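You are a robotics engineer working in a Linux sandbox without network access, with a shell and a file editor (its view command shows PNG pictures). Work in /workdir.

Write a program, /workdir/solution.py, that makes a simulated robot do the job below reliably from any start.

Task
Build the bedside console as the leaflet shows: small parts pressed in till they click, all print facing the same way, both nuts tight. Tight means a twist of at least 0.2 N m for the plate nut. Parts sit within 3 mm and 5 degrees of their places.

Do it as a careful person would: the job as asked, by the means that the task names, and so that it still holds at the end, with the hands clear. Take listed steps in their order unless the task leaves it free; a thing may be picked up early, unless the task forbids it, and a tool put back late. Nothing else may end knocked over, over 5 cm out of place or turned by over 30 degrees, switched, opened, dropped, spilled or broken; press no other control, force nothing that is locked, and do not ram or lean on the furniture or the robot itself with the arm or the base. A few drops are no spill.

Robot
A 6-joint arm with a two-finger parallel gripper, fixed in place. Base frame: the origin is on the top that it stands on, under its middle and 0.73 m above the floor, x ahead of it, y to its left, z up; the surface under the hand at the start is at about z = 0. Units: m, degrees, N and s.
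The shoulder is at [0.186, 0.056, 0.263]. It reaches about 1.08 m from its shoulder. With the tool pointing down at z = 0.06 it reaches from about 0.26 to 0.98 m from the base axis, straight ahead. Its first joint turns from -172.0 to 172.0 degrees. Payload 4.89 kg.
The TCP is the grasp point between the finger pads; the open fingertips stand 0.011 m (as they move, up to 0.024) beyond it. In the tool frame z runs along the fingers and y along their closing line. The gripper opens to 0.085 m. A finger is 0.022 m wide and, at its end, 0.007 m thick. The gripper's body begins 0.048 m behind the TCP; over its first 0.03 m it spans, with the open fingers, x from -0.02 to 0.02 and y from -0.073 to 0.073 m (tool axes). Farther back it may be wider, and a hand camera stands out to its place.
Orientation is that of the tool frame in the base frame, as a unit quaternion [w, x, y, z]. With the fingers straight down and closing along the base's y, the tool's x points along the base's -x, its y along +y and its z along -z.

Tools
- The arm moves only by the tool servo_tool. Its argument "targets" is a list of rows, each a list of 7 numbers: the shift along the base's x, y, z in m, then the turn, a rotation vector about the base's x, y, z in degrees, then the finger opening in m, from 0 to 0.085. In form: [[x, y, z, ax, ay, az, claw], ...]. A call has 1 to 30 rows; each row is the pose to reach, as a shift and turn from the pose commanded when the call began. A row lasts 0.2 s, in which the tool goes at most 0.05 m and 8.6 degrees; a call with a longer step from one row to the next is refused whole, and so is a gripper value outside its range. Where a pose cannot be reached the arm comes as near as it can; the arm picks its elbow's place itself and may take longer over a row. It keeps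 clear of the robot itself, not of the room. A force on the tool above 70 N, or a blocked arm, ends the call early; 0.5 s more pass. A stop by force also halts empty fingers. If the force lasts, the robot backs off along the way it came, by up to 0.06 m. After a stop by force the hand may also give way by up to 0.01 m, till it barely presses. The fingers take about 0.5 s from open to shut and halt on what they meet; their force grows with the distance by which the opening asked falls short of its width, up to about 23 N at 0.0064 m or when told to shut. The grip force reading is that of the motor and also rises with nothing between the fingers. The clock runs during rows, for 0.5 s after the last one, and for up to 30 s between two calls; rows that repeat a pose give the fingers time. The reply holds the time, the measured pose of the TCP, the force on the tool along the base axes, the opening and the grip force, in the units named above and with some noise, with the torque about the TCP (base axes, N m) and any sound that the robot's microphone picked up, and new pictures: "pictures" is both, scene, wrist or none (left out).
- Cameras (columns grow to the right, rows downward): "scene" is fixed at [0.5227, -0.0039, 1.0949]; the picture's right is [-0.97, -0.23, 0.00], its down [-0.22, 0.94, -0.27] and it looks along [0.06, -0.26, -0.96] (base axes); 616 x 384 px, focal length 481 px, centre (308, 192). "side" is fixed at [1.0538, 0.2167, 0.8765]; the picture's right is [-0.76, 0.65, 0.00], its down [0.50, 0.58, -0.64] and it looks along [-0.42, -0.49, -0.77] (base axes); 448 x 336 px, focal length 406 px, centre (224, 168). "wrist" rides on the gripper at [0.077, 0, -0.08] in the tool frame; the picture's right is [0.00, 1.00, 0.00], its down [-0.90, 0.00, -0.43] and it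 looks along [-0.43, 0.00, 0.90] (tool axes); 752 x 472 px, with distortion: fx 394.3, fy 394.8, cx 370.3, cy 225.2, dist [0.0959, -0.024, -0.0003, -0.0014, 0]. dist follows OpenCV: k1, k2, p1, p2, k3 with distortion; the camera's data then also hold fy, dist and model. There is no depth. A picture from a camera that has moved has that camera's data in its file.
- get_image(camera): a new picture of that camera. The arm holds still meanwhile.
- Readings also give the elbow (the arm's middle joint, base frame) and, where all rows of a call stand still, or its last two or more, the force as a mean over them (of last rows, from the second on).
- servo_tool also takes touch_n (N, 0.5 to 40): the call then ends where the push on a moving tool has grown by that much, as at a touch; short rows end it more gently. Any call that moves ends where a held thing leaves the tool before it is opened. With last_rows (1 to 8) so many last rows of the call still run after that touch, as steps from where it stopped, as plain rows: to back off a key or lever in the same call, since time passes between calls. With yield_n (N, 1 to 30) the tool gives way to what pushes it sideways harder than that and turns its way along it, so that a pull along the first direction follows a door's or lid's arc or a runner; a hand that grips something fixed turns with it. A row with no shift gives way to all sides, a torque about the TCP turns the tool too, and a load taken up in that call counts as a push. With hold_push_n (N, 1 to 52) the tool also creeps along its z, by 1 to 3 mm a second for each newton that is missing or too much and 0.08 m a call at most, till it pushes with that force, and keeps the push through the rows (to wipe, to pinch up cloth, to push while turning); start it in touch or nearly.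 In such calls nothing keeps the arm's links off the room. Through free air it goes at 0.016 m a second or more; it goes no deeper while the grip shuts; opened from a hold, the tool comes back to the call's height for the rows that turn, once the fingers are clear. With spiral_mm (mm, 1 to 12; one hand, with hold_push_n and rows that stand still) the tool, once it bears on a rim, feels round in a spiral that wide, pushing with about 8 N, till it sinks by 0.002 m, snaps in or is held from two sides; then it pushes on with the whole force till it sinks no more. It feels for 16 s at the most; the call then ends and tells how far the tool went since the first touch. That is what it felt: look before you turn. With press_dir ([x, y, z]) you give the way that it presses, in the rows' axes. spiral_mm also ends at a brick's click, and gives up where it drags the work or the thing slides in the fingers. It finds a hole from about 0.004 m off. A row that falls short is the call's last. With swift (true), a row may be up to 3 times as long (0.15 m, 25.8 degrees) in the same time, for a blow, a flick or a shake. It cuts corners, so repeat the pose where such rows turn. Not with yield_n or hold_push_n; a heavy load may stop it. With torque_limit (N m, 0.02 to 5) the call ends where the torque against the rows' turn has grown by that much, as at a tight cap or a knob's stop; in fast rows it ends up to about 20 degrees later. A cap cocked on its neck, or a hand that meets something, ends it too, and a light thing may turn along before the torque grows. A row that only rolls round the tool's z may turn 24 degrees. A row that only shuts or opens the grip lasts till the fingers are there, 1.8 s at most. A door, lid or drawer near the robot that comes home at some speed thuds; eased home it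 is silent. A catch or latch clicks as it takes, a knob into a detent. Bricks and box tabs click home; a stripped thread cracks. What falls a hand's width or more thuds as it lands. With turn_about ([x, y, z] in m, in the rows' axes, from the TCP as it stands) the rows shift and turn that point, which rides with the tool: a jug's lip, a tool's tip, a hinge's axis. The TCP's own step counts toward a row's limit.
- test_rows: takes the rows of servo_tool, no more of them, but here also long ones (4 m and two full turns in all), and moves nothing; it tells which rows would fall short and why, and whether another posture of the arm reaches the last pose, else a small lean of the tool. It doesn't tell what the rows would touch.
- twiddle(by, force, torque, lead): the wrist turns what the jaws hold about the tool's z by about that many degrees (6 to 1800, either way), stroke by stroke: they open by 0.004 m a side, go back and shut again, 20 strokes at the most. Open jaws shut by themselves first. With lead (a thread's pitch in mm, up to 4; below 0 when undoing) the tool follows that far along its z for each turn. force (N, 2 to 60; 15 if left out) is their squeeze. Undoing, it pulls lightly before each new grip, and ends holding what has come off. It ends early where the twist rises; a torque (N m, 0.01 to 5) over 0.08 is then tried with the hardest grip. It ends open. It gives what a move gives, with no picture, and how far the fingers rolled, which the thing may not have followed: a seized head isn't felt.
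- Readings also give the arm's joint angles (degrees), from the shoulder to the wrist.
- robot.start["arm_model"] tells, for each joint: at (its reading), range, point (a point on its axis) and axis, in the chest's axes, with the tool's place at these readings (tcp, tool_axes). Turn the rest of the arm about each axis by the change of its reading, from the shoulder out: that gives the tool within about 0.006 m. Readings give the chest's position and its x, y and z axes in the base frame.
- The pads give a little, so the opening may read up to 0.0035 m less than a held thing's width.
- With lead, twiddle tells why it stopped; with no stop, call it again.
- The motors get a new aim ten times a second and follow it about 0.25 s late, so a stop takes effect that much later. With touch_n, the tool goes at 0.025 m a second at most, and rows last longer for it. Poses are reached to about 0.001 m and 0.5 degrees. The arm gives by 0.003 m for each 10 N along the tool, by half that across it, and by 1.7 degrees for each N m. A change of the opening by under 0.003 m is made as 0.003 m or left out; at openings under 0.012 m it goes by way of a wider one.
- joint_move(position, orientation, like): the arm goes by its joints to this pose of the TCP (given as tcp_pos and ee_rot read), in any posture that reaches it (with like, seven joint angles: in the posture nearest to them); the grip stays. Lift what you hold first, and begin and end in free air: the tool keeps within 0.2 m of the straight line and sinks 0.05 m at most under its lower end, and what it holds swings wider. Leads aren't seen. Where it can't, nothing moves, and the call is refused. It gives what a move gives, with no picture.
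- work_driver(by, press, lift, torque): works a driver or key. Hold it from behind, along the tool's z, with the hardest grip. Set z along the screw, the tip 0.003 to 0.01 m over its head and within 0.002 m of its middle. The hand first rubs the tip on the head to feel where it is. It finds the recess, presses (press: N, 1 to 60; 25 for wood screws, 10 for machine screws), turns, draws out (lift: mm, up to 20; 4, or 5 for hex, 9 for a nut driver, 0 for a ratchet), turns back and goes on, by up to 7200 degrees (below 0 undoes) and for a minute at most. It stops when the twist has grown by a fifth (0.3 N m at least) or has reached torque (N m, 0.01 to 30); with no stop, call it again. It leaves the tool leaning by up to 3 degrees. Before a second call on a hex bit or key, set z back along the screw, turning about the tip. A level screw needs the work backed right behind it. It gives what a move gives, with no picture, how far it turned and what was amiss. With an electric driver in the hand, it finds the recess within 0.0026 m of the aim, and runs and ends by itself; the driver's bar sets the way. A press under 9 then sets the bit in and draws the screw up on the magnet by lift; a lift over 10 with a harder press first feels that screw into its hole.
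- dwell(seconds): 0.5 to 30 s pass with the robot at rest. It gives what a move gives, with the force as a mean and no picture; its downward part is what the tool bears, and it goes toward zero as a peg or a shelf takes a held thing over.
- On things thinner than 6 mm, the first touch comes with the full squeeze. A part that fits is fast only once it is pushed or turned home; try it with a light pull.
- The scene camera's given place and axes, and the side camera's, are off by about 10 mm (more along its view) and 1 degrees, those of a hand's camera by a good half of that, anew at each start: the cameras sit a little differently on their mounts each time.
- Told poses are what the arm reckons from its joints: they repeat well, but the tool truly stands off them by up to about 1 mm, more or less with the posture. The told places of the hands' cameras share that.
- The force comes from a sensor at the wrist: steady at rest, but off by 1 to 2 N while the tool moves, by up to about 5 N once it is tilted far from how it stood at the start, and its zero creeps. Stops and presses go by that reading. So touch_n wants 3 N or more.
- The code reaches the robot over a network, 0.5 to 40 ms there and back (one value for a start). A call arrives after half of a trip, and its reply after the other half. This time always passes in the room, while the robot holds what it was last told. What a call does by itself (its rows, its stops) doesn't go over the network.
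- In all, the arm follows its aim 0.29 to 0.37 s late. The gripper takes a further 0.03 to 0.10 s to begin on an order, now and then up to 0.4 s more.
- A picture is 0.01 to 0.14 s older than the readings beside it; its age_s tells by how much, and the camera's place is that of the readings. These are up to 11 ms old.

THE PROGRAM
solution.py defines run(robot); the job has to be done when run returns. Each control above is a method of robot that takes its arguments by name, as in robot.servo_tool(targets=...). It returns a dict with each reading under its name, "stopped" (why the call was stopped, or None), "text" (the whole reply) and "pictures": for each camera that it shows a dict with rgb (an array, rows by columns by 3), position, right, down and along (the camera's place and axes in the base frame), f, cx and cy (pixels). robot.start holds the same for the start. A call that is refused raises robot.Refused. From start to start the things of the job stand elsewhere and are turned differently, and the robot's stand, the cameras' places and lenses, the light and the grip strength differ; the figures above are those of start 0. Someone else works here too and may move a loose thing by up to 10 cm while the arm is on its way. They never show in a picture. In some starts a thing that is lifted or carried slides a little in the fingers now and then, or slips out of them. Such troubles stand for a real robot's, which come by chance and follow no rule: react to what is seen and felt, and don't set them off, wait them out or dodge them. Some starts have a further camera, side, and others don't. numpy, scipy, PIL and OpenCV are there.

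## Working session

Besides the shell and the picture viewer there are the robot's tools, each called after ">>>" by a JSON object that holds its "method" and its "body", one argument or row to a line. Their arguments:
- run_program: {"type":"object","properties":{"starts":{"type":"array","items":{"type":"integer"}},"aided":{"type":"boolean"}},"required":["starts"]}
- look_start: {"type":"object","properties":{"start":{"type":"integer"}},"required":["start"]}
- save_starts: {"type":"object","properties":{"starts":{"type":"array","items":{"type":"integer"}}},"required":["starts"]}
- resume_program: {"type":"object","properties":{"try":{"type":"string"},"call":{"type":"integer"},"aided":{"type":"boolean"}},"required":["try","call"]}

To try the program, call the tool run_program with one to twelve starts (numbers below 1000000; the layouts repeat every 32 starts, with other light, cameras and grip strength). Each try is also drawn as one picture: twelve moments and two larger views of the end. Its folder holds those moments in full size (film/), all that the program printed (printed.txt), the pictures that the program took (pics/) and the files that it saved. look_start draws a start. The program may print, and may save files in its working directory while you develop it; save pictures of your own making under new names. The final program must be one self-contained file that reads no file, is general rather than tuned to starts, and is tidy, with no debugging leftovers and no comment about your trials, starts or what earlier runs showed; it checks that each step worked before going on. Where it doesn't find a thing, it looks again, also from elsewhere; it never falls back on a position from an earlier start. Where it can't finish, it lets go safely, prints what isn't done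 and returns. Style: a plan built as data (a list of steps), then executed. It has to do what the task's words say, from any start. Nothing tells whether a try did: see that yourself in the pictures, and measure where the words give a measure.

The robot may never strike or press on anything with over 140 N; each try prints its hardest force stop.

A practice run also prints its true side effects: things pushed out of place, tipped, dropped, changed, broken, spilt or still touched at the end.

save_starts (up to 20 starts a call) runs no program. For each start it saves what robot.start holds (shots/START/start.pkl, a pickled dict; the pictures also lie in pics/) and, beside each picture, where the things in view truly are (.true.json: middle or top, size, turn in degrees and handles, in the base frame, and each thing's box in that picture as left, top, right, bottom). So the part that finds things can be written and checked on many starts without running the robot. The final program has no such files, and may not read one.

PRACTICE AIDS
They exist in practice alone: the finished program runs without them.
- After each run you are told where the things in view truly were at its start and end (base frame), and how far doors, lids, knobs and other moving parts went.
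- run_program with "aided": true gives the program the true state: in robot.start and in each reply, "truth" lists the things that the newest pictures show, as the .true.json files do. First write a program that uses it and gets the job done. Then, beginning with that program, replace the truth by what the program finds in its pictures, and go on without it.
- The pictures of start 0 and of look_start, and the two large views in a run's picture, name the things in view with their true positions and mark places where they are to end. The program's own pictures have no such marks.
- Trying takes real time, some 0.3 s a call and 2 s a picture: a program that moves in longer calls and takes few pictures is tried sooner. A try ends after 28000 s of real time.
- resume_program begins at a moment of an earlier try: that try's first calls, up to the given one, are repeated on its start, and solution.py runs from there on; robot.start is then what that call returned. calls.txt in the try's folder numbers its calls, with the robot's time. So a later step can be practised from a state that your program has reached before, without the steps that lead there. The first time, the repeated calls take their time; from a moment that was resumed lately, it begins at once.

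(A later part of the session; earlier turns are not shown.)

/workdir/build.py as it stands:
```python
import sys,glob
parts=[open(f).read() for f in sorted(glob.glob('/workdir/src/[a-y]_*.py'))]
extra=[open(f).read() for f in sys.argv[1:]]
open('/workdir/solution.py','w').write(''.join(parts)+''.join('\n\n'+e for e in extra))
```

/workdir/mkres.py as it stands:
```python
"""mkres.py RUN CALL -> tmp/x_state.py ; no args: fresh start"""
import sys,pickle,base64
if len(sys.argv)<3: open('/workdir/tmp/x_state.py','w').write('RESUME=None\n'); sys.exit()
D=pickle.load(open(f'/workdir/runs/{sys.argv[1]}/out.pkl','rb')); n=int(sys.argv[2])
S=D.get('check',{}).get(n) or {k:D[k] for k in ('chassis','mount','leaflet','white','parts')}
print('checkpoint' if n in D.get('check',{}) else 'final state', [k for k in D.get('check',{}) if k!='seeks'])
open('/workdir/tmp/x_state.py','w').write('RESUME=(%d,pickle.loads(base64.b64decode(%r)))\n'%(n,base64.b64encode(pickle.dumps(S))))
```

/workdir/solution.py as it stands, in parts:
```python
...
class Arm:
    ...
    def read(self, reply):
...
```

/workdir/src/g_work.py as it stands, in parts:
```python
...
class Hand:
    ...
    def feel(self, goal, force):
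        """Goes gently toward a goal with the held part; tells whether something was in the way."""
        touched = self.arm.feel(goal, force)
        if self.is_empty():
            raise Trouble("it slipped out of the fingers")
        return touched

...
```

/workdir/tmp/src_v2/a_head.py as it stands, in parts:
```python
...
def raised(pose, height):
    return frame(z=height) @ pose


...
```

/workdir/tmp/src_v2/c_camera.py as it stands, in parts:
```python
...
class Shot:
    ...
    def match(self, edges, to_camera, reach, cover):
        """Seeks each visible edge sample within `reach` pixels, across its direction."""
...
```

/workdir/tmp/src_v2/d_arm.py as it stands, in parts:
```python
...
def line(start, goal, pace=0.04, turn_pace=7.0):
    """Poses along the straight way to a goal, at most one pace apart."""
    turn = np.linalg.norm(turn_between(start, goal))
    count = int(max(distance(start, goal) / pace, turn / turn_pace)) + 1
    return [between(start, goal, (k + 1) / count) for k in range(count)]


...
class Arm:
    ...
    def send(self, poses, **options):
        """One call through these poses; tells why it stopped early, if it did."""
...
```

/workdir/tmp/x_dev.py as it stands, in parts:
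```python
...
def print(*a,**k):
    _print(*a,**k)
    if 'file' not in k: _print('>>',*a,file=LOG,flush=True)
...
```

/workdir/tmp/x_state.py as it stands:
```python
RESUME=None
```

```bash
cd /workdir; cat src/h_mount.py src/i_plan.py; cat tmp/x_dev.py
```

```text
# ---------------------------------------------------------------- mounting

PITCH = 1.25 * MM       # of the studs' thread
STROKE = 300            # degrees that the wrist turns a nut in one go
NUT_GRIP = 9.4 * MM     # fingertips over the plate: above the switches, below the nut's dome
TIGHT, SAFELY_TIGHT = 0.23, 0.3     # N m


class Fitter(Hand):
    """Mounts the held part; a final pose is given in the chassis's axes."""

    def misfit(self, text):
        """A trouble after which the console has to be measured again."""
        self.bench.console_lost = True
        return Trouble(text)

    def height_over(self, goal):
        return self.held_pose()[2, 3] - goal[2, 3]

    def line_up(self, final, height):
        """Carries the held part over its seat, unless it is fast there already; gives its final
        pose in the room."""
        goal = self.bench.chassis @ final
        if self.is_fast():
            if not alike(self.held.kind, raised(goal, self.height_over(goal)), self.held_pose()):
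                raise self.misfit("it is stuck")
            return goal
        self.carry(raised(goal, height))
        self.bench.track_console(placed(self.held_pose(), self.held.kind.boxes))
        if self.bench.console_lost:
            raise Trouble("the console is not where it was")
        goal = self.bench.chassis @ final
        self.arm.settle(raised(goal, height) @ self.grip.pose)
        return goal

    def sink(self, goal, height, force):
        """Lowers the held part to a height over its final pose, or till it touches."""
        if self.height_over(goal) > height:
            self.feel(raised(goal, height) @ self.grip.pose, force)

    def leave_mounted(self, goal, look):
        """Lets go of the held part on its seat, and looks how it lies if that is asked for."""
        part = self.held
        self.release(goal)
        if look and not self.bench.lies_at(part, goal):
            part.lose(goal)
            raise self.misfit("it does not lie on its seat")
        part.mounted = True

    def press_in(self, final):
        """Presses the held part home till it clicks."""
        goal = self.line_up(final, 0.03)
        self.sink(goal, 0.01, 4)
        for force in (28, 36):
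            self.arm.push(force, spiral_mm=3)
            if self.is_empty():
                raise Trouble("it slipped out of the fingers")
            if "snap" in self.arm.sounds:
                return self.leave_mounted(goal, look=False)
        if not self.is_fast():
            raise self.misfit("it did not click")
        return self.leave_mounted(goal, look=True)

    def lay_on(self, final):
        """Lowers the held part over what stands on the chassis."""
        goal = self.line_up(final, (STUD_TOP + 12) * MM - final[2, 3])
        self.sink(goal, -0.004, 5)
        for stuck_at in (1.2 * MM, 4 * MM):
            if self.height_over(goal) > stuck_at:
                self.arm.push(8, spiral_mm=2)
        if self.height_over(goal) > 4 * MM:
            raise self.misfit("it does not go down on its seat")
        self.leave_mounted(goal, look=True)

    def roll(self, goal, degrees, pace, **options):
        """Goes to a pose close by while the tool rolls by so much about its own axis."""
        start, unrolled = self.arm.aim, goal @ frame(yaw=-degrees)
        shares = np.linspace(0, 1, int(abs(degrees) / pace) + 3)[1:]
        return self.arm.send([between(start, unrolled, share) @ frame(yaw=share * degrees)
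                              for share in shares], **options)

    def wrist(self):
        return self.arm.reply["joint angles"][-1]

    def wind_back(self, goal, height, back):
        """Turns the wrist back by so many degrees, with the TCP at a height over a stud."""
        arm = self.arm
        start = tool_pose((*goal[:2, 3], height), heading(arm.pose))
        if distance(arm.aim, start) > 4 * MM:
            arm.go(start, 0.01)
        start = start @ frame(yaw=-back)
        stopped = self.roll(start, -back, 22)
        if stopped:
            raise Trouble(stopped)
        arm.settle(start, 0.6 * MM, 3)

    def turn_nut(self, descent=0.0):
        """Turns the held nut through the rest of a stroke; tells whether it has come to bear."""
        stroke = STROKE / 2 - self.wrist()
        return self.roll(self.arm.aim @ frame(z=descent, yaw=stroke), stroke, 11, torque_limit=0.08)

    def start_thread(self, goal):
        """Sets the held nut on its stud and gives it the first stroke."""
        self.wind_back(goal, self.arm.aim[2, 3], self.wrist() + STROKE / 2)
        self.sink(goal @ frame(yaw=yaw_of(self.held_pose()) - yaw_of(goal)), 0.011, 4)
        self.arm.push(8, spiral_mm=3)
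        self.turn_nut(PITCH * STROKE / 360)
        if self.is_empty():
            raise Trouble("it slipped out of the fingers")

    def feel_plate(self, goal):
        """Touches the plate with the open fingers, between a nut's neighbours; gives its height."""
        arm = self.arm
        arm.set_fingers(self.grip.width + 0.009)
        back = (yaw_of(self.bench.chassis) + 95 - heading(arm.pose)) % 180
        self.wind_back(goal, goal[2, 3] + 0.013 + finger_length(arm.width),
                       back if self.wrist() - back > -160 else back - 180)
        touched = arm.feel(raised(arm.aim, -0.018), 3)
        level = arm.pose[2, 3] - finger_length(arm.width)
        if not touched or abs(level - goal[2, 3]) > 4 * MM:
            raise self.misfit("the plate was not felt beside it")
        return level

    def grip_again(self, goal, level):
        """Takes a new grip on a nut for a whole stroke, lower down if the fingers only find its
        dome; gives the torque reading at no load."""
        arm = self.arm
        for lower in (0, 0.8 * MM, 1.6 * MM):
            if not arm.opening:
                arm.set_fingers(self.grip.width + 0.009)
            self.wind_back(goal, level + NUT_GRIP - lower + finger_length(self.grip.width),
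                           self.wrist() + STROKE / 2)
            zero = arm.torque[2]
            arm.set_fingers(0)
            if abs(arm.width - self.grip.width) < 0.002:
                return zero
            if self.is_empty():
                break
        self.let_go()
        raise self.misfit("it is not on its stud")

    def tighten(self, zero):
        """Turns a seated nut on in small steps, in the end with the fingers slipping over its
        facets; gives the most torque that it has taken."""
        most = 0.0
        for _ in range(24):
            self.roll(self.arm.aim @ frame(yaw=4), 4, 7)
            most = max(most, self.arm.torque[2] - zero)
            if most > SAFELY_TIGHT or self.arm.width < self.grip.width - 0.002:
                break
        return most

    def screw_on(self, final):
        """Sets the held nut on its stud, runs it down and tightens it."""
        goal = self.line_up(final, 0.028)
        if self.height_over(goal) > 0.02:
            self.start_thread(goal)
        level, bears = self.feel_plate(goal), False
        for _ in range(13):
            zero = self.grip_again(goal, level)
            if bears and self.tighten(zero) > TIGHT:
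                return self.leave_mounted(goal, look=True)
            bears = self.turn_nut()
        raise self.misfit("it does not get tight")

    def attempt(self, step, part):
        """Mounts a part, or else takes a step toward that; tells whether it is mounted."""
        bench = self.bench
        bench.console_lost |= part.kind is PLATE    # it cannot be watched from behind the held plate
        if bench.lost() or bench.console_lost:
            bench.search()
        if part.pose is None:
            raise Trouble("it was not found")
        if bench.console_lost:
            if not (part.kind.large and bench.is_on_console(part) and self.move_aside(part)):
                raise Trouble("the console was not found again")
            return False
        seat = bench.chassis @ step.seat
        if part.kind.large and alike(part.kind, part.pose, seat) and bench.lies_at(part, seat):
            part.pose, part.mounted = seat, True
            return True
        final = self.take(part, seat)
        if final is not None:
            step.action(self, inverse(bench.chassis) @ final)
        return part.mounted

    def carry_out(self, step, part):
        """Mounts a part, starting over whenever something goes wrong."""
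        troubled = False
        for _ in range(16):
            try:
                if troubled:
                    self.recover()
                troubled = False
                if self.attempt(step, part):
                    return
            except Trouble as trouble:
                print(f"{part.kind.name}: {trouble}")
                troubled = True
        raise Failure(f"the {part.kind.name} could not be mounted")


# ---------------------------------------------------------------- the plan

@dataclass
class Step:
    action: callable
    kind: Kind
    x: float        # the seat on the chassis, in mm
    y: float
    z: float

    @property
    def seat(self):
        return frame(self.x * MM, self.y * MM, self.z * MM)


def plug(kind, socket=None):
    return Step(Fitter.press_in, kind, *SOCKETS[socket or kind.name][:2], DECK)


PLAN = [
    plug(FUSE), plug(BATTERY),
    plug(RELAY, "left relay"), plug(RELAY, "right relay"),
    plug(CLOCK), plug(CHARGER),
    plug(WHITE), plug(BLUE),
    plug(RED), plug(GREEN),
    plug(DIMMER),
    Step(Fitter.lay_on, SURROUND, 0, 0, DECK),
    Step(Fitter.lay_on, PLATE, 0, 0, 42),
    Step(Fitter.press_in, CAP, *SOCKETS["dimmer module"][:2], 51),
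    Step(Fitter.screw_on, NUT, -STUD_X, 0, 45),
    Step(Fitter.screw_on, NUT, STUD_X, 0, 45),
]


def run(robot):
    arm = Arm(robot)
    bench = Bench(arm, [step.kind for step in PLAN])
    fitter = Fitter(arm, bench)
    try:
        bench.survey(bench.calibrate())
        for step, part in zip(PLAN, bench.parts):
            fitter.carry_out(step, part)
    except (Failure, robot.Refused) as failure:
        print(f"Stopped: {failure}")
    for _ in range(3):
        with contextlib.suppress(Trouble):
            fitter.recover()
            fitter.withdraw()
            break
    missing = [part.kind.name for part in bench.parts if not part.mounted]
    print("Not done: " + ", ".join(missing) if missing else "The console is built.")
import pickle, time, base64, traceback
OUT=[]; CHECK={}
SKIP=('stops so far','chest','elbow','joint','truth','tcp_pos','ee_rot','torque','contact_force','grasp_force','clock','grip_width','mean force')
def six(T): return np.r_[T[:3,3]*1e3,turn_between(np.eye(4),T)].round(1).tolist()
LOG=open('log.txt','w')
def log(*a): print(*a,file=LOG,flush=True)
_print=print
def print(*a,**k):
    _print(*a,**k)
    if 'file' not in k: _print('>>',*a,file=LOG,flush=True)
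class Spy:
    def __init__(s,robot,n=0): s.r=robot; s.start=robot.start; s.Refused=robot.Refused; s.n=n; s.truth=robot.start.get('truth',[]); s.tag=''; s.hook=None
    def __getattr__(s,name):
        def call(**kw):
            if s.hook: kw=s.hook(name,kw) or kw
            r=getattr(s.r,name)(**kw); s.n+=1
            extra=' | '.join(l for l in r['text'].split('\n') if not l.startswith(SKIP))
            opts={k:v for k,v in kw.items() if k not in('targets','pictures')}
            if name=='test_rows':
                if r.get('would fall short'): log('   #%d short:'%s.n,r['would fall short'][:110])
            elif extra or (opts and 'touch_n' not in opts): log('   #%d'%s.n,list(opts.values()),'t',r.get('clock'),'z',r.get('tcp_pos',[0]*3)[2],'F',r.get('contact_force'),'Tz',r['torque'][2],'w',r.get('grip_width'),extra.replace('the commanded pose','c.p.').replace('the tool went since the first touch','went').replace('; c.p. is now the measured one','').replace("; c.p. now lies on the row's line, as far along as the tool got",'').replace('the force on the tool changed by as much as was asked','touch').replace('it sank and bears again, or is held from two sides','sank')[:200])
            if r.get('pictures'):
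                s.truth=r.get('truth',[]); q=dict(r); q['n']=s.n; q['tag']=s.tag
                q['pictures']={k:dict(p,rgb=cv2.imencode('.png',np.asarray(p['rgb'],np.uint8))[1]) for k,p in r['pictures'].items()}; OUT.append(q)
            return r
        return call
def true_off(spy,name,height,sym,pose):
    T=[t for t in spy.truth if t['name']==name]
    if not T or pose is None: return None
    c=apply(pose,[0,0,height*MM/2]); t=min(T,key=lambda t:np.linalg.norm(c-t['centre'])); sy=sym or 1
    return ((c-t['centre'])*1e3).round(1).tolist(),round(float((yaw_of(pose)-t['yaw']+sy/2)%sy-sy/2),1),'tilt',round(float(tilt_of(pose))),t.get('tilt')
def off_of(spy,kind,pose): return true_off(spy,kind.name,kind.size[2],kind.symmetry,pose)
def state(bench): return dict(chassis=bench.chassis,mount=bench.mount,leaflet=bench.leaflet,white=bench.white,parts=[(p.kind.name,None if p.pose is None else p.pose.copy(),p.mounted,p.last_seen) for p in bench.parts])
def checkpoint(spy,bench): CHECK[spy.n]=state(bench)
def restore(bench,S):
    bench.chassis,bench.mount,bench.leaflet,bench.white=S['chassis'],S['mount'],S['leaflet'],S['white']
    for p,(_,pose,m,*rest) in zip(bench.parts,S['parts']): p.pose,p.mounted,p.last_seen=pose,m,(rest or [None])[0]
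def save(bench,name='out.pkl'):
    pickle.dump(dict(out=OUT,check=CHECK,**state(bench)),open(name,'wb'))
def wrap_method(obj,name,before=None,after=None):
    f=getattr(obj,name)
    def g(*a,**k):
        if before: before(*a,**k)
        r=f(*a,**k)
        if after: after(r,*a,**k)
        return r
    setattr(obj,name,g)
def instrument(robot):
    spy=Spy(robot,RESUME[0] if RESUME else 0); arm=Arm(spy); bench=Bench(arm,[s.kind for s in PLAN]); w=Fitter(arm,bench)
    global examine
    ex=examine; last=[]
    def examine(*a,**k): r=ex(*a,**k); last.append(r); return r
    def tag(t): spy.tag=t
    def pre_review(p): last.clear(); tag(p.kind.name+' look')
    wrap_method(bench,'review',pre_review,lambda r,p:(log('  review #%d'%spy.n,round(float(max(s.merit for s in last if s.kind is p.kind)),2),[(s.kind.name[:7],round(float(s.merit),2)) for s in last if s.kind is not p.kind],off_of(spy,p.kind,p.pose)),tag('')))
    def pre_seek(p,near,turns): last.clear(); tag(p.kind.name+' seek%d'%spy.n); SEEKS[spy.tag]=(near,state(bench))
    wrap_method(bench,'seek',pre_seek,lambda r,p,near,turns:(log('  seek #%d'%spy.n,p.kind.name,r,[(round(float(s.merit),2),round(s.weight),round(tilt_of(s.pose))) for s in sorted(last[-13:],key=lambda s:-s.weight)[:3]],off_of(spy,p.kind,p.pose if r else near),'at',r and six(inverse(bench.chassis)@p.pose)[:3]),tag('')))
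    wrap_method(bench,'search',lambda:(checkpoint(spy,bench),log('  search #%d'%spy.n,[p.kind.name for p in bench.lost()])))
    wrap_method(bench,'track_console',lambda *a:tag('track'),lambda *a:tag(''))
    wrap_method(bench,'fit_console',None,lambda r,*a:log('  console',round(float(r[1]),2),r[2],np.round(six(inverse(bench.chassis)@r[0]),1)[[0,1,5]]))
    wrap_method(w,'grasp',None,lambda r,p,g,o:log('  grasp #%d'%spy.n,r,'slant',round(g.slant(p.pose)),'w',g.width,arm.width,'grip N',arm.reply['grasp_force']))
    gr=w.grasp
    def grasp(p,g,o):
        try: return gr(p,g,o)
        except Trouble: log('  failed grasp #%d'%spy.n,'slant',round(g.slant(gr_pose[0])),'w',round(g.width,4),'askew',round(g.askew,4),'shut',shut[-1:],'r',round(bearing(gr_pose[0])[1],2)); raise
    gr_pose=[None]; shut=[]; w.grasp=grasp
    wrap_method(w,'grasp',lambda p,g,o:(gr_pose.__setitem__(0,p.pose),shut.clear()))
    wrap_method(arm,'set_fingers',None,lambda r,o:o or shut.append(arm.width))
    wrap_method(w,'move_aside',None,lambda r,*a:log('  moved aside',r)); wrap_method(w,'slide',None,lambda r,*a:log('  slid',r))
    wrap_method(w,'sink',None,lambda r,goal,*a:log('  sunk to',round((w.held_pose()[2,3]-goal[2,3])*1e3,1)))
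    wrap_method(w,'feel_plate',None,lambda r,goal:log('  level',round((r-goal[2,3])*1e3,1))); wrap_method(w,'tighten',None,lambda r,z:log('  tightened',round(r,2)))
    wrap_method(w,'is_fast',None,lambda r:r and log('  is fast'))
    wrap_method(bench,'lies_at',None,lambda r,p,goal:log('  lies',r,round(float(last[-1].merit),2),six(inverse(goal)@last[-1].pose),off_of(spy,p.kind,goal)))
    wrap_method(w,'release',lambda pose,*a:pose is not None and log('  release',np.round(six(inverse(pose)@w.held_pose()),1)[:3],'Tz',arm.torque[2]))
    def post(r,step,part):
        if 0: s=last[-1]; log('  laid',round(float(s.merit),2),six(inverse(part.pose)@s.pose),off_of(spy,part.kind,part.pose))
    wrap_method(w,'carry_out',lambda step,part:(checkpoint(spy,bench),log('==',part.kind.name,spy.n,arm.reply['clock'])),post)
    return spy,arm,bench,w
SEEKS={}; CHECK['seeks']=SEEKS
def run(robot):
    spy,arm,bench,w=instrument(robot); t=time.time()
    try:
        if RESUME: restore(bench,RESUME[1])
        else:
            bench.survey(bench.calibrate()); log('explored',arm.reply['clock'],len(OUT),'lost',[p.kind.name for p in bench.lost()])
        if 'setup' in globals(): setup(spy,arm,bench,w)
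        for step,part in zip(PLAN,bench.parts):
            if not part.mounted: w.carry_out(step,part)
        print('DONE')
    except Exception:
        print(traceback.format_exc()[-300:])
    finally:
        save(bench); print('calls',spy.n,arm.reply['clock'],round(time.time()-t))
```

```bash
cd /workdir; cat tmp/x_shift.py; cat tmp/brief.py; cat tmp/brief2.py; python3 mkres.py; python3 build.py tmp/x_dev.py tmp/x_state.py tmp/x_shift.py; python3 -c "import ast;ast.parse(open('solution.py').read())"
```

```text
def setup(spy,arm,bench,w):
    rng=np.random.default_rng(int(abs(bench.chassis[0,3])*1e6)); done=set()
    line_up,carry_out=w.line_up,w.carry_out
    def lu(final,h):
        p=w.held; i=bench.parts.index(p)
        if id(p) not in done and i in SHIFT_AT:
            done.add(id(p)); r=rng.choice([0.005,0.008,0.013,0.02,0.04,0.07]); a=rng.uniform(0,360); t=rng.uniform(-1,1)*min(r*300,12)
            new=bench.chassis@frame(*apply(frame(yaw=a),[r,0,0]),t); bench.move_console(new,0); print('SHIFT',round(r*1e3),round(a),round(t))
        return line_up(final,h)
    def co(step,part):
        try: carry_out(step,part)
        except Failure as e:
            print('FAILED',e); w.recover()
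            if part.pose is None: part.pose=frame(5,5,0)
    w.line_up,w.carry_out=lu,co
SHIFT_AT=(0,3,6,9,11,12,13,14,15)
import sys,re,glob
for d in sys.argv[1:]:
  for f in sorted(glob.glob(f'/workdir/runs/{d}*/log.txt')):
    print('\n---',f.split('/')[-2],end=' ')
    for l in open(f):
        l=l.rstrip().replace('; the commanded pose is now the measured one','')
        if l.startswith('  review'):
            m=float(l.split()[2]); nb=[float(x) for x in re.findall(r"', (0\.\d+)\)",l)]
            if m<0.58 or (nb and min(nb)<0.35): print(' rev',l[9:80],end='')
        elif l.startswith('=='): print(' /'+l[3:8]+l.split()[-2],end='')
        elif l.startswith('  grasp'):
            if l.split()[4]!='0': print(' g'+l.split()[4],end='')
        elif l.startswith('  console'):
            q,c=l.split()[1:3]
            if float(q)<0.55 and int(c)>10: print(' con',q,c,end='')
        elif 'snap' in l or l.startswith(('  release','  sunk','  search','  moved aside True')) or l.endswith('touch') or '[0.08]' in l or 'short:' in l or '[8, 3]' in l or '[8, 2]' in l or (l.startswith('   #') and 'left the tool' in l): pass
        elif l.startswith('  lies True'): print(' L'+l.split()[2],end='')
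        elif l.startswith('  level'): print(' lv'+l.split()[1],end='')
        elif l.startswith('  tightened'): print(' T'+l.split()[1],end='')
        elif l.startswith('>>'): print('\n    '+l[:110],end='')
        else: print(' |',l.strip()[:150],end='')
print()
import sys,re,glob
for d in sys.argv[1:]:
  for f in sorted(glob.glob(f'/workdir/runs/{d}*/log.txt')):
    print('\n---',f.split('/')[-2],end=' '); n=0; lastmsg=None
    for l in open(f):
        l=l.rstrip().replace('; the commanded pose is now the measured one','')
        if l.startswith('=='): print('\n'+l[3:8]+l.split()[-2],end=''); n=0
        elif l.startswith('>> FAILED'): print(' FAILED',end='')
        elif n>9: continue
        elif l.startswith('  seek'):
            m=re.match(r"  seek #(\d+) (.*) (True|False) \[(.*?)\] (.*) at (.*)",l); b=re.findall(r'\((.*?)\)',m[4]); n+=1
            e=re.match(r"\(\[(.*?)\]",m[5]); e=round(sum(float(x)**2 for x in e[1].split(','))**.5) if e else '?'
            print(' S#%s(%s%s e%s)'%(m[1],'' if m[3]=='True' else 'NO ',b[0].replace(' ','') if b else '',e),end='')
        elif l.startswith('  grasp'): print(' g'+(l.split()[4] if 'True' in l else 'X'),end='')
        elif l.startswith('  tightened'): print(' T'+l.split()[1],end='')
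        elif l.startswith('  lies False'): print(' !L',end='')
        elif l.startswith('  is fast'): print(' fast',end='')
        elif l.startswith('>>'): n+=1; print(' <'+re.sub(r'\.\d\b','',l.split(': ',1)[-1]).replace('stopped in row','row').replace('the fingers','f.').replace(' w 0.000','')[:42]+'>',end='')
print()
```

>>> {"method": "run_program", "body": {
  "starts": [55,56],
  "aided": true
}}

```text
start 55: the program ran to its end; ended at 4351 s after 2390 calls; force stops 0; side effects: none; picture: runs/034_start55/film.png
truly, at the start (base frame, m): teak surround middle [0.882, -0.358, 0.013], turned -83.0 degrees; face plate middle [0.324, -0.329, 0.012], turned -90.0 degrees; block battery middle [0.763, -0.155, 0.009], turned 133.0 degrees; relay middle [0.575, -0.477, 0.012], turned 57.0 degrees; relay middle [0.346, -0.55, 0.012], turned -42.0 degrees; fuse middle [1.018, -0.313, 0.012], turned -155.0 degrees; clock module middle [0.683, -0.461, 0.018], turned 60.0 degrees; charging module middle [0.527, -0.449, 0.018], turned -22.0 degrees; dimmer module middle [0.458, -0.215, 0.022], turned -45.0 degrees; white switch middle [0.663, -0.013, 0.019], turned 84.0 degrees; blue switch middle [0.552, -0.179, 0.019], turned -56.0 degrees; red switch middle [0.459, -0.092, 0.019], turned 50.0 degrees; green switch middle [0.58, -0.118, 0.019], turned -91.0 degrees; dimmer cap middle [0.623, -0.212, 0.009], turned -37.0 degrees; plate nut middle [0.181, -0.242, 0.01], turned 19.0 degrees; plate nut middle [0.207, -0.354, 0.01], turned 81.0 degrees
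truly, at the end (base frame, m): teak surround middle [0.599, -0.328, 0.029], turned -180.0 degrees; face plate middle [0.6, -0.328, 0.058], turned 180.0 degrees; block battery middle [0.587, -0.364, 0.025], turned -179.0 degrees; relay middle [0.514, -0.364, 0.028], turned 1.0 degrees; relay middle [0.543, -0.364, 0.028], turned 0.0 degrees; fuse middle [0.499, -0.296, 0.027], turned -180.0 degrees; clock module middle [0.682, -0.364, 0.034], turned 180.0 degrees; charging module middle [0.631, -0.364, 0.034], turned -180.0 degrees; dimmer module middle [0.545, -0.296, 0.038], turned 0.0 degrees; white switch middle [0.7, -0.296, 0.035], turned -180.0 degrees; blue switch middle [0.664, -0.296, 0.035], turned -179.0 degrees; red switch middle [0.628, -0.296, 0.035], turned -179.0 degrees; green switch middle [0.597, -0.329, 0.035], turned 129.0 degrees; dimmer cap middle [0.545, -0.296, 0.059], turned -53.0 degrees; plate nut middle [0.389, -0.33, 0.01], turned 96.0 degrees; plate nut middle [0.726, -0.329, 0.056], turned -123.0 degrees
SHIFT 8 38 1
fuse: the console is not where it was
SHIFT 13 220 -2
relay: the console is not where it was
relay: the fingers did not close on it as they should
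SHIFT 20 335 -2
white switch: the console is not where it was
SHIFT 40 133 -6
green switch: the console is not where it was
green switch: no grip reaches it
green switch: no grip reaches it
green switch: no grip reaches it
green switch: no grip reaches it
green switch: no grip reaches it
green switch: no grip reaches it
green switch: no grip reaches it
green switch: no grip reaches it
green switch: no grip reaches it
green switch: no grip reaches it
green switch: no grip reaches it
green switch: no grip reaches it
green switch: no grip reaches it
green switch: no grip reaches it
FAILED the green switch could not be mounted
SHIFT 40 287 10
teak surround: the console is not where it was
SHIFT 13 343 2
face plate: it does not go down on its seat
face plate: it does not lie on its seat
face plate: it does not lie on its seat
face plate: it is stuck
face plate: it does not lie on its seat
face plate: it does not lie on its seat
face plate: it does not lie on its seat
face plate: it does not lie on its seat
face plate: it does not lie on its seat
face plate: it does not lie on its seat
FAILED the face plate could not be mounted
SHIFT 13 1 3
dimmer cap: the console is not where it was
SHIFT 5 215 0
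plate nut: the console is not where it was
SHIFT 70 252 -11
plate nut: the console is not where it was
plate nut: the console is not where it was
plate nut: the console is not where it was
plate nut: the console is not where it was
plate nut: the console is not where it was
plate nut: the console is not where it was
plate nut: the console is not where it was
plate nut: the console is not where it was
plate nut: the plate was not felt beside it
plate nut: the fingers met something on their way down
plate nut: the console is not where it was
plate nut: the console is not where it was
plate nut: the console is not where it was
FAILED the plate nut could not be mounted
DONE
calls 2390 4351.1 3018

start 56: the program ran to its end; ended at 1669 s after 945 calls; force stops 0; side effects: none; picture: runs/034_start56/film.png
truly, at the start (base frame, m): teak surround middle [0.792, 0.278, 0.013], turned -47.0 degrees; face plate middle [0.417, -0.054, 0.012], turned -46.0 degrees; block battery middle [0.94, 0.329, 0.009], turned 99.0 degrees; relay middle [0.584, -0.033, 0.012], turned -167.0 degrees; relay middle [0.673, -0.017, 0.012], turned -11.0 degrees; fuse middle [0.571, 0.419, 0.012], turned -52.0 degrees; clock module middle [0.702, 0.051, 0.018], turned -136.0 degrees; charging module middle [0.477, 0.203, 0.018], turned 171.0 degrees; dimmer module middle [0.306, 0.208, 0.022], turned -103.0 degrees; white switch middle [0.875, 0.412, 0.019], turned 66.0 degrees; blue switch middle [0.504, 0.346, 0.019], turned -128.0 degrees; red switch middle [0.537, 0.241, 0.019], turned -126.0 degrees; green switch middle [0.564, 0.306, 0.019], turned 67.0 degrees; dimmer cap middle [0.422, 0.253, 0.009], turned -137.0 degrees; plate nut middle [0.357, -0.14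, 0.01], turned 29.0 degrees; plate nut middle [0.294, -0.162, 0.01], turned -78.0 degrees
truly, at the end (base frame, m): teak surround middle [0.587, 0.12, 0.029], turned -135.0 degrees; face plate middle [0.587, 0.12, 0.054], turned -135.0 degrees; block battery middle [0.604, 0.087, 0.025], turned -135.0 degrees; relay middle [0.552, 0.036, 0.028], turned -135.0 degrees; relay middle [0.572, 0.056, 0.028], turned 45.0 degrees; fuse middle [0.493, 0.073, 0.027], turned -135.0 degrees; clock module middle [0.671, 0.155, 0.034], turned -136.0 degrees; charging module middle [0.635, 0.119, 0.034], turned -135.0 degrees; dimmer module middle [0.526, 0.106, 0.038], turned -134.0 degrees; white switch middle [0.636, 0.215, 0.035], turned -134.0 degrees; blue switch middle [0.61, 0.19, 0.035], turned -136.0 degrees; red switch middle [0.585, 0.165, 0.035], turned -134.0 degrees; green switch middle [0.559, 0.139, 0.035], turned -134.0 degrees; dimmer cap middle [0.526, 0.106, 0.059], turned -156.0 degrees; plate nut middle [0.497, 0.031, 0.055], turned 178.0 degrees; plate nut middle [0.677, 0.21, 0.055], turned 153.0 degrees
SHIFT 40 264 8
fuse: the console is not where it was
SHIFT 13 17 -3
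relay: the console is not where it was
SHIFT 5 3 1
blue switch: the console is not where it was
SHIFT 5 206 1
SHIFT 40 29 -10
teak surround: the console is not where it was
SHIFT 5 167 -1
face plate: it does not go down on its seat
SHIFT 20 90 1
dimmer cap: the console is not where it was
SHIFT 8 135 -2
plate nut: the console is not where it was
SHIFT 5 214 1
plate nut: the console is not where it was
DONE
calls 945 1668.9 1263
```

```bash
cd /workdir; awk '/^== green/{f=1} f{print; n++} n>45{exit}' runs/034_start55/log.txt | cut -c1-260
```

```text
== green switch 435 757.4
  review #439 0.83 [('dimmer ', 0.85)] ([-0.3, 0.8, -0.9], -0.7, 'tilt', 0, 0)
  grasp #446 True slant 0 w 0.036000000000000004 0.0359 grip N 32.8
>> SHIFT 40 133 -6
  console 0.24 307 [ 0.2 -0.1 -0.5]
>> green switch: the console is not where it was
   #453 [5] t 783.8 z 0.0806 F [0.9, 0.6, 1.5] Tz 0.02 w 0.0363 stopped in row 4: touch
  is fast
  search #457 ['green switch']
  console 0.27 1198 [ 0.5  0.  -0. ]
  console 0.74 1213 [ 30.  -26.4   5.6]
  console 0.74 1213 [ 30.  -26.4   5.7]
  seek #486 green switch True [(0.48, 29, 97), (0.48, 29, 97), (0.45, 27, 80)] ([-1.0, 1.3, -1.5], 2.8, 'tilt', 97, 98) at [-15.4, -13.0, 35.8]
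  moved aside False
  review #490 0.83 [] ([-0.5, 2.4, -1.4], -0.0, 'tilt', 0, 0)
  grasp #495 True slant 0 w 0.03 0.03 grip N 32.9
   #498 [4] t 861.0 z 0.0311 F [1.3, -0.6, 0.6] Tz 0.02 w 0.03 stopped in row 7: touch
  release [-0.3 -0.1 -0. ] Tz 0.02
  moved aside True
  moved aside False
>> green switch: no grip reaches it
  search #501 ['green switch']
  seek #524 green switch True [(0.54, 37, 83), (0.5, 32, 97), (0.49, 31, 97)] ([4.4, 3.5, -0.5], -177.9, 'tilt', 83, 98) at [14.1, -0.7, 31.9]
  moved aside False
>> green switch: no grip reaches it
  search #524 ['green switch']
  seek #547 green switch True [(0.53, 35, 82), (0.5, 33, 98), (0.48, 30, 97)] ([4.4, 3.4, -0.6], -179.6, 'tilt', 82, 98) at [14.0, -0.6, 31.7]
  moved aside False
>> green switch: no grip reaches it
  search #547 ['green switch']
  seek #570 green switch True [(0.52, 34, 83), (0.48, 30, 97), (0.48, 29, 97)] ([4.3, 3.5, -0.7], -178.4, 'tilt', 83, 98) at [14.1, -0.6, 31.7]
  moved aside False
>> green switch: no grip reaches it
  search #570 ['green switch']
  seek #593 green switch True [(0.54, 37, 83), (0.51, 34, 97), (0.49, 32, 97)] ([4.4, 3.7, -0.7], -178.3, 'tilt', 83, 98) at [14.0, -0.7, 31.7]
  moved aside False
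>> green switch: no grip reaches it
  search #593 ['green switch']
  seek #616 green switch True [(0.52, 33, 83), (0.46, 27, 97), (0.44, 26, 99)] ([4.5, 3.5, -0.6], -177.7, 'tilt', 83, 98) at [13.9, -0.7, 31.9]
  moved aside False
>> green switch: no grip reaches it
  search #616 ['green switch']
  seek #639 green switch True [(0.53, 35, 83), (0.48, 30, 97), (0.48, 29, 97)] ([4.5, 3.5, -0.7], -179.0, 'tilt', 83, 98) at [14.0, -0.8, 31.8]
  moved aside False
>> green switch: no grip reaches it
  search #639 ['green switch']
```

View /workdir/runs/034_start55/film.png

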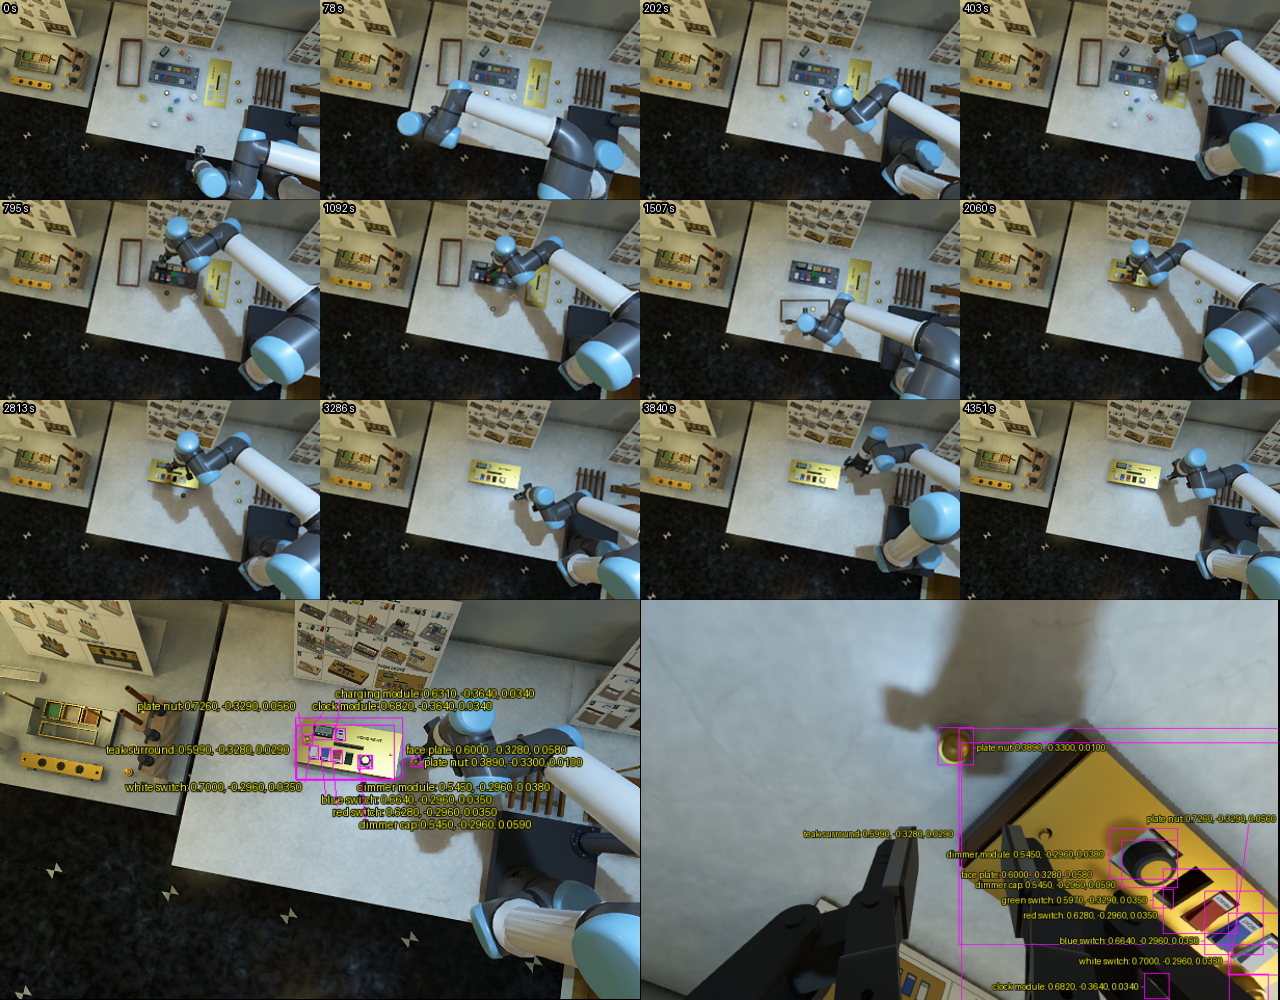

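```bash
cd /workdir; grep -B3 -h "^  is fast" runs/02[5-9]*/log.txt runs/03*/log.txt | cut -c1-200 | head -90; python3 - <<'E'
import re
for l in open('/workdir/runs/034_start55/calls.txt'):
    m=re.match(r'\s*(\d+)',l)
    if m and 448<=int(m[1])<=456: print(l.rstrip()[:260])
E
```

```text
  review #584 0.74 [('dimmer ', 0.77)] ([-0.2, 1.3, -0.4], -0.1, 'tilt', 1, 1)
  grasp #587 True slant 1 w 0.008 0.0081 grip N 33.2
   #588 [5] t 1037.0 z 0.0759 F [0.2, -3.4, 1.0] Tz 0.08 w 0.0081 stopped in row 3: touch
  is fast
--
  review #621 0.74 [('dimmer ', 0.79)] ([0.4, 1.3, -0.4], -0.2, 'tilt', 1, 1)
  grasp #626 True slant 1 w 0.008 0.0081 grip N 33.1
   #627 [5] t 1098.2 z 0.0765 F [-0.4, -0.7, 1.4] Tz 0.07 w 0.0081 stopped in row 3: touch
  is fast
--
  review #660 0.74 [('dimmer ', 0.8)] ([-0.4, 1.3, -0.3], -0.2, 'tilt', 1, 1)
  grasp #665 True slant 1 w 0.008 0.0081 grip N 32.9
   #666 [5] t 1159.2 z 0.0785 F [0.7, -0.6, -2.1] Tz 0.11 w 0.0081 stopped in row 4: touch
  is fast
--
  review #699 0.71 [('dimmer ', 0.82)] ([-0.7, 1.7, -0.1], -0.3, 'tilt', 1, 1)
  grasp #702 True slant 1 w 0.008 0.0081 grip N 33.1
   #703 [5] t 1218.3 z 0.078 F [1.6, -1.0, -1.8] Tz 0.13 w 0.0081 stopped in row 4: touch
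  is fast
--
  review #736 0.75 [('dimmer ', 0.8)] ([-0.4, 1.6, -0.4], -0.3, 'tilt', 1, 1)
  grasp #741 True slant 1 w 0.008 0.0081 grip N 33.0
   #742 [5] t 1280.2 z 0.0765 F [-0.1, -1.2, -0.2] Tz -0.03 w 0.0081 stopped in row 3: touch
  is fast
--
  console 0.24 307 [ 0.2 -0.1 -0.5]
>> green switch: the console is not where it was
   #453 [5] t 783.8 z 0.0806 F [0.9, 0.6, 1.5] Tz 0.02 w 0.0363 stopped in row 4: touch
  is fast
--
  review #1060 0.79 [] ([-0.2, 1.7, -0.4], 0.1, 'tilt', 3, 3)
  grasp #1065 True slant 3 w 0.008 0.0081 grip N 32.9
   #1066 [5] t 1979.2 z 0.0829 F [0.6, 0.3, -3.0] Tz 0.02 w 0.0081 stopped in row 4: touch
  is fast
448 778.3 s servo_tool
449 779.4 s servo_tool
450 780.5 s servo_tool
451 781.6 s servo_tool
452 782.5 s servo_tool
453 783.8 s servo_tool
454 784.7 s servo_tool
455 785.8 s servo_tool
456 787.5 s servo_tool
```

```bash
cd /workdir; cat > tmp/x_pull.py <<'E'
def setup(spy,arm,bench,w):
    lm=w.leave_mounted; n=[0]
    def leave(goal,look):
        start=arm.aim; print('at',round(arm.pose[2,3]*1e3,1),arm.force)
        for k in range(2):
            t=w.feel(raised(arm.aim,0.014),5); print('pull',k,t,round(arm.pose[2,3]*1e3,1),arm.force)
            if not t: break
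        arm.send(line(arm.aim,start,0.004)); print('back',round(arm.pose[2,3]*1e3,1),arm.force)
        lm(goal,True); n[0]+=1
        if n[0]==5: raise KeyError
    w.leave_mounted=leave
E
python3 build.py tmp/x_dev.py tmp/x_state.py tmp/x_pull.py
```

```text
(no output)
```

>>> {"method": "run_program", "body": {
  "starts": [14],
  "aided": true
}}

```text
start 14: the program ran to its end; ended at 386 s after 249 calls; force stops 0; side effects: none; picture: runs/035_start14/film.png
truly, at the start (base frame, m): teak surround middle [0.857, -0.343, 0.013], turned -87.0 degrees; face plate middle [0.343, -0.334, 0.012], turned -96.0 degrees; block battery middle [0.843, -0.148, 0.009], turned -116.0 degrees; relay middle [0.483, -0.474, 0.012], turned 111.0 degrees; relay middle [0.355, -0.579, 0.012], turned -91.0 degrees; fuse middle [0.728, -0.179, 0.012], turned -41.0 degrees; clock module middle [0.652, -0.494, 0.018], turned -175.0 degrees; charging module middle [0.565, -0.443, 0.018], turned -8.0 degrees; dimmer module middle [0.487, -0.021, 0.022], turned 178.0 degrees; white switch middle [0.488, -0.221, 0.019], turned -135.0 degrees; blue switch middle [1.0, -0.305, 0.019], turned -90.0 degrees; red switch middle [0.51, -0.119, 0.019], turned -156.0 degrees; green switch middle [0.663, -0.173, 0.019], turned 119.0 degrees; dimmer cap middle [0.775, -0.135, 0.009], turned 100.0 degrees; plate nut middle [0.156, -0.331, 0.01], turned 5.0 degrees; plate nut middle [0.155, -0.469, 0.01], turned -110.0 degrees
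truly, at the end (base frame, m): teak surround middle [0.857, -0.343, 0.013], turned -87.0 degrees; face plate middle [0.343, -0.334, 0.012], turned -96.0 degrees; block battery middle [0.588, -0.365, 0.026], turned -180.0 degrees; relay middle [0.515, -0.365, 0.03], turned 180.0 degrees; relay middle [0.544, -0.365, 0.03], turned -179.0 degrees; fuse middle [0.5, -0.297, 0.029], turned 0.0 degrees; clock module middle [0.683, -0.365, 0.034], turned 180.0 degrees; charging module middle [0.565, -0.443, 0.018], turned -8.0 degrees; dimmer module middle [0.487, -0.021, 0.022], turned 178.0 degrees; white switch middle [0.488, -0.221, 0.019], turned -135.0 degrees; blue switch middle [1.0, -0.305, 0.019], turned -90.0 degrees; red switch middle [0.51, -0.119, 0.019], turned -156.0 degrees; green switch middle [0.663, -0.173, 0.019], turned 119.0 degrees; dimmer cap middle [0.775, -0.135, 0.009], turned 100.0 degrees; plate nut middle [0.156, -0.331, 0.01], turned 5.0 degrees; plate nut middle [0.155, -0.469, 0.01], turned -110.0 degrees
at 50.2 [-0.6  0.1  2.9]
pull 0 True 50.7 [-0.8  0.1  1.6]
pull 1 True 51.9 [-1.4  0.7  3.5]
back 51.9 [-2.7  1.5  8. ]
at 48.2 [0.2 0.  1.9]
pull 0 True 48.3 [-0.3 -0.3  1. ]
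pull 1 True 49.6 [-1.5  0.5  3.3]
back 49.6 [-1.8  1.1  5. ]
at 49.3 [-0.3 -0.6  1.9]
pull 0 True 50.6 [-1.3  0.7  3.4]
pull 1 True 51.7 [-0.8 -0.2  3. ]
back 51.6 [-2.   0.9  7.9]
at 48.6 [-0.5 -0.1  1.9]
pull 0 True 49.7 [-0.8  0.7  2.8]
pull 1 True 50.5 [-1.3  0.3  2.7]
back 50.5 [-1.3  0.4  6. ]
at 51.0 [ 0.4 -0.7  1.2]
pull 0 True 51.0 [ 0.1 -0.4  0.4]
pull 1 True 51.0 [ 0.3  0.3 -0.3]
back 51.0 [0.3 0.4 0.7]
~~~~~~~^^^^^^^^^^^^^^^^^^^^^^^^^^^^^^^^^^^^^^
  File "solution.py", line 1940, in press_in
    return self.leave_mounted(goal, look=False)
           ~~~~~~~~~~~~~~~~~~^^^^^^^^^^^^^^^^^^
  File "solution.py", line 2244, in leave
    if n[0]==5: raise KeyError
                ^^^^^^^^^^^^^^
KeyError

calls 249 385.8 203
```

```bash
cd /workdir; cat tmp/t51.py; cat tmp/t43.py; cat tmp/ed.py
```

```text
import sys; args=sys.argv[1:]; sys.argv=sys.argv[:1]
exec(open('/workdir/tmp/t45.py').read().replace('args=sys.argv[1:]','a2=[]').replace('if args:','if 0:'))
def wall_case(seed):
    rng=np.random.default_rng(seed); b=layout(int(rng.integers(32))); i=int(rng.choice([0,1,2,4,5,6,9,10,13,13,14,14,15,15])); p=b.parts[i]
    for s,q in list(zip(PLAN,b.parts))[:i]: q.pose,q.mounted=b.chassis@s.seat,True
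    r=int(rng.integers(6)); rest=list(p.kind.rests())[r]
    while True:
        turn=frame(yaw=rng.uniform(0,360))@rest; H=apply(turn,p.kind.hull); side=rng.integers(4); s=1-2*(side%2); gap=rng.choice([0.0005,0.003])
        xy=(s*(0.150+gap+(-s*H[:,0]).max()),rng.uniform(-.07,.07)) if side<2 else (rng.uniform(-.15,.15),s*(0.068+gap+(-s*H[:,1]).max()))
        p.pose=b.chassis@frame(*xy)@turn
        if clearance(balls_at(p.pose,balls_in(p.kind.boxes)),[x for q in b.parts if q is not p and not q.mounted and q.pose is not None for x in placed(q.pose,q.kind.boxes)])>0.002: return b,p
if args:
  n=0
  for seed in range(int(args[0]),int(args[1])):
    b,p=wall_case(seed); at=p.pose; c=chain(b,p); n+=1
    if 'OK' not in c or c.count('->')>2: print(seed,p.kind.name,upaxis(at),six(inverse(b.chassis)@at)[:2].round(),'r%.2f'%bearing(at)[1],c,flush=True)
  print('n',n)
__name__='x'
exec(open('/workdir/tmp/t40.py').read())
class Sim(Fitter):
    def grasp(s,part,grip,opening):
        tool=part.pose@grip.pose; start=raised(s.bench.chassis,0.15); start=tool_pose(start[:3,3],bearing(start)[0])
        if route(start,tool@frame(z=-0.08),hand_balls(0.05),s.bench.obstacles()) is None: s.note.append('noway'); return False
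        s.held,s.grip=part,grip; s.note.append('%s %d/%d%s'%(part.kind.name[-5:],grip.slant(part.pose)+.5,(opening-grip.width)*1e3+.5,'K' if grip.askew>1e-3 else '')); return True
    def set_down(s,pose,c=0): s.held.pose=pose; s.note.append('->%s@%d'%(upaxis(pose),s.grip.slant(pose)))
def chain(b,p):
    w=Sim(b.arm,b); w.note=[]; step=PLAN[b.parts.index(p)]; t=time.time()
    try:
        for _ in range(6):
            if w.take(p,b.chassis@step.seat) is not None: w.note.append('OK'); break
    except Trouble as e: w.note.append('FAIL')
    return ' '.join(w.note)+' %.0fs'%(time.time()-t)
if len(sys.argv)<2:
  for run,n,S,i in pickle.load(open('tmp/stuck.pkl','rb')):
    b=bench_of(S); p=b.parts[i]; print(run,n,p.kind.name,upaxis(p.pose),six(inverse(b.chassis)@p.pose)[:3],chain(b,p),flush=True)
  for kind in KINDS.values():
    if not kind.large: print(kind.name,[len(next_grips(kind,r)) for r in kind.rests()])
def sub(f,a,b,n=1):
    f='/workdir/src/'+f.replace('.py','')+'.py'; s=open(f).read(); assert s.count(a)>=1,(f,a); open(f,'w').write(s.replace(a,b) if n==0 else s.replace(a,b,n))
def cut(f,a,b,new):
    f='/workdir/src/'+f.replace('.py','')+'.py'; s=open(f).read(); i=s.index(a); j=s.index(b,i) if b else len(s); open(f,'w').write(s[:i]+new+s[j:])
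```

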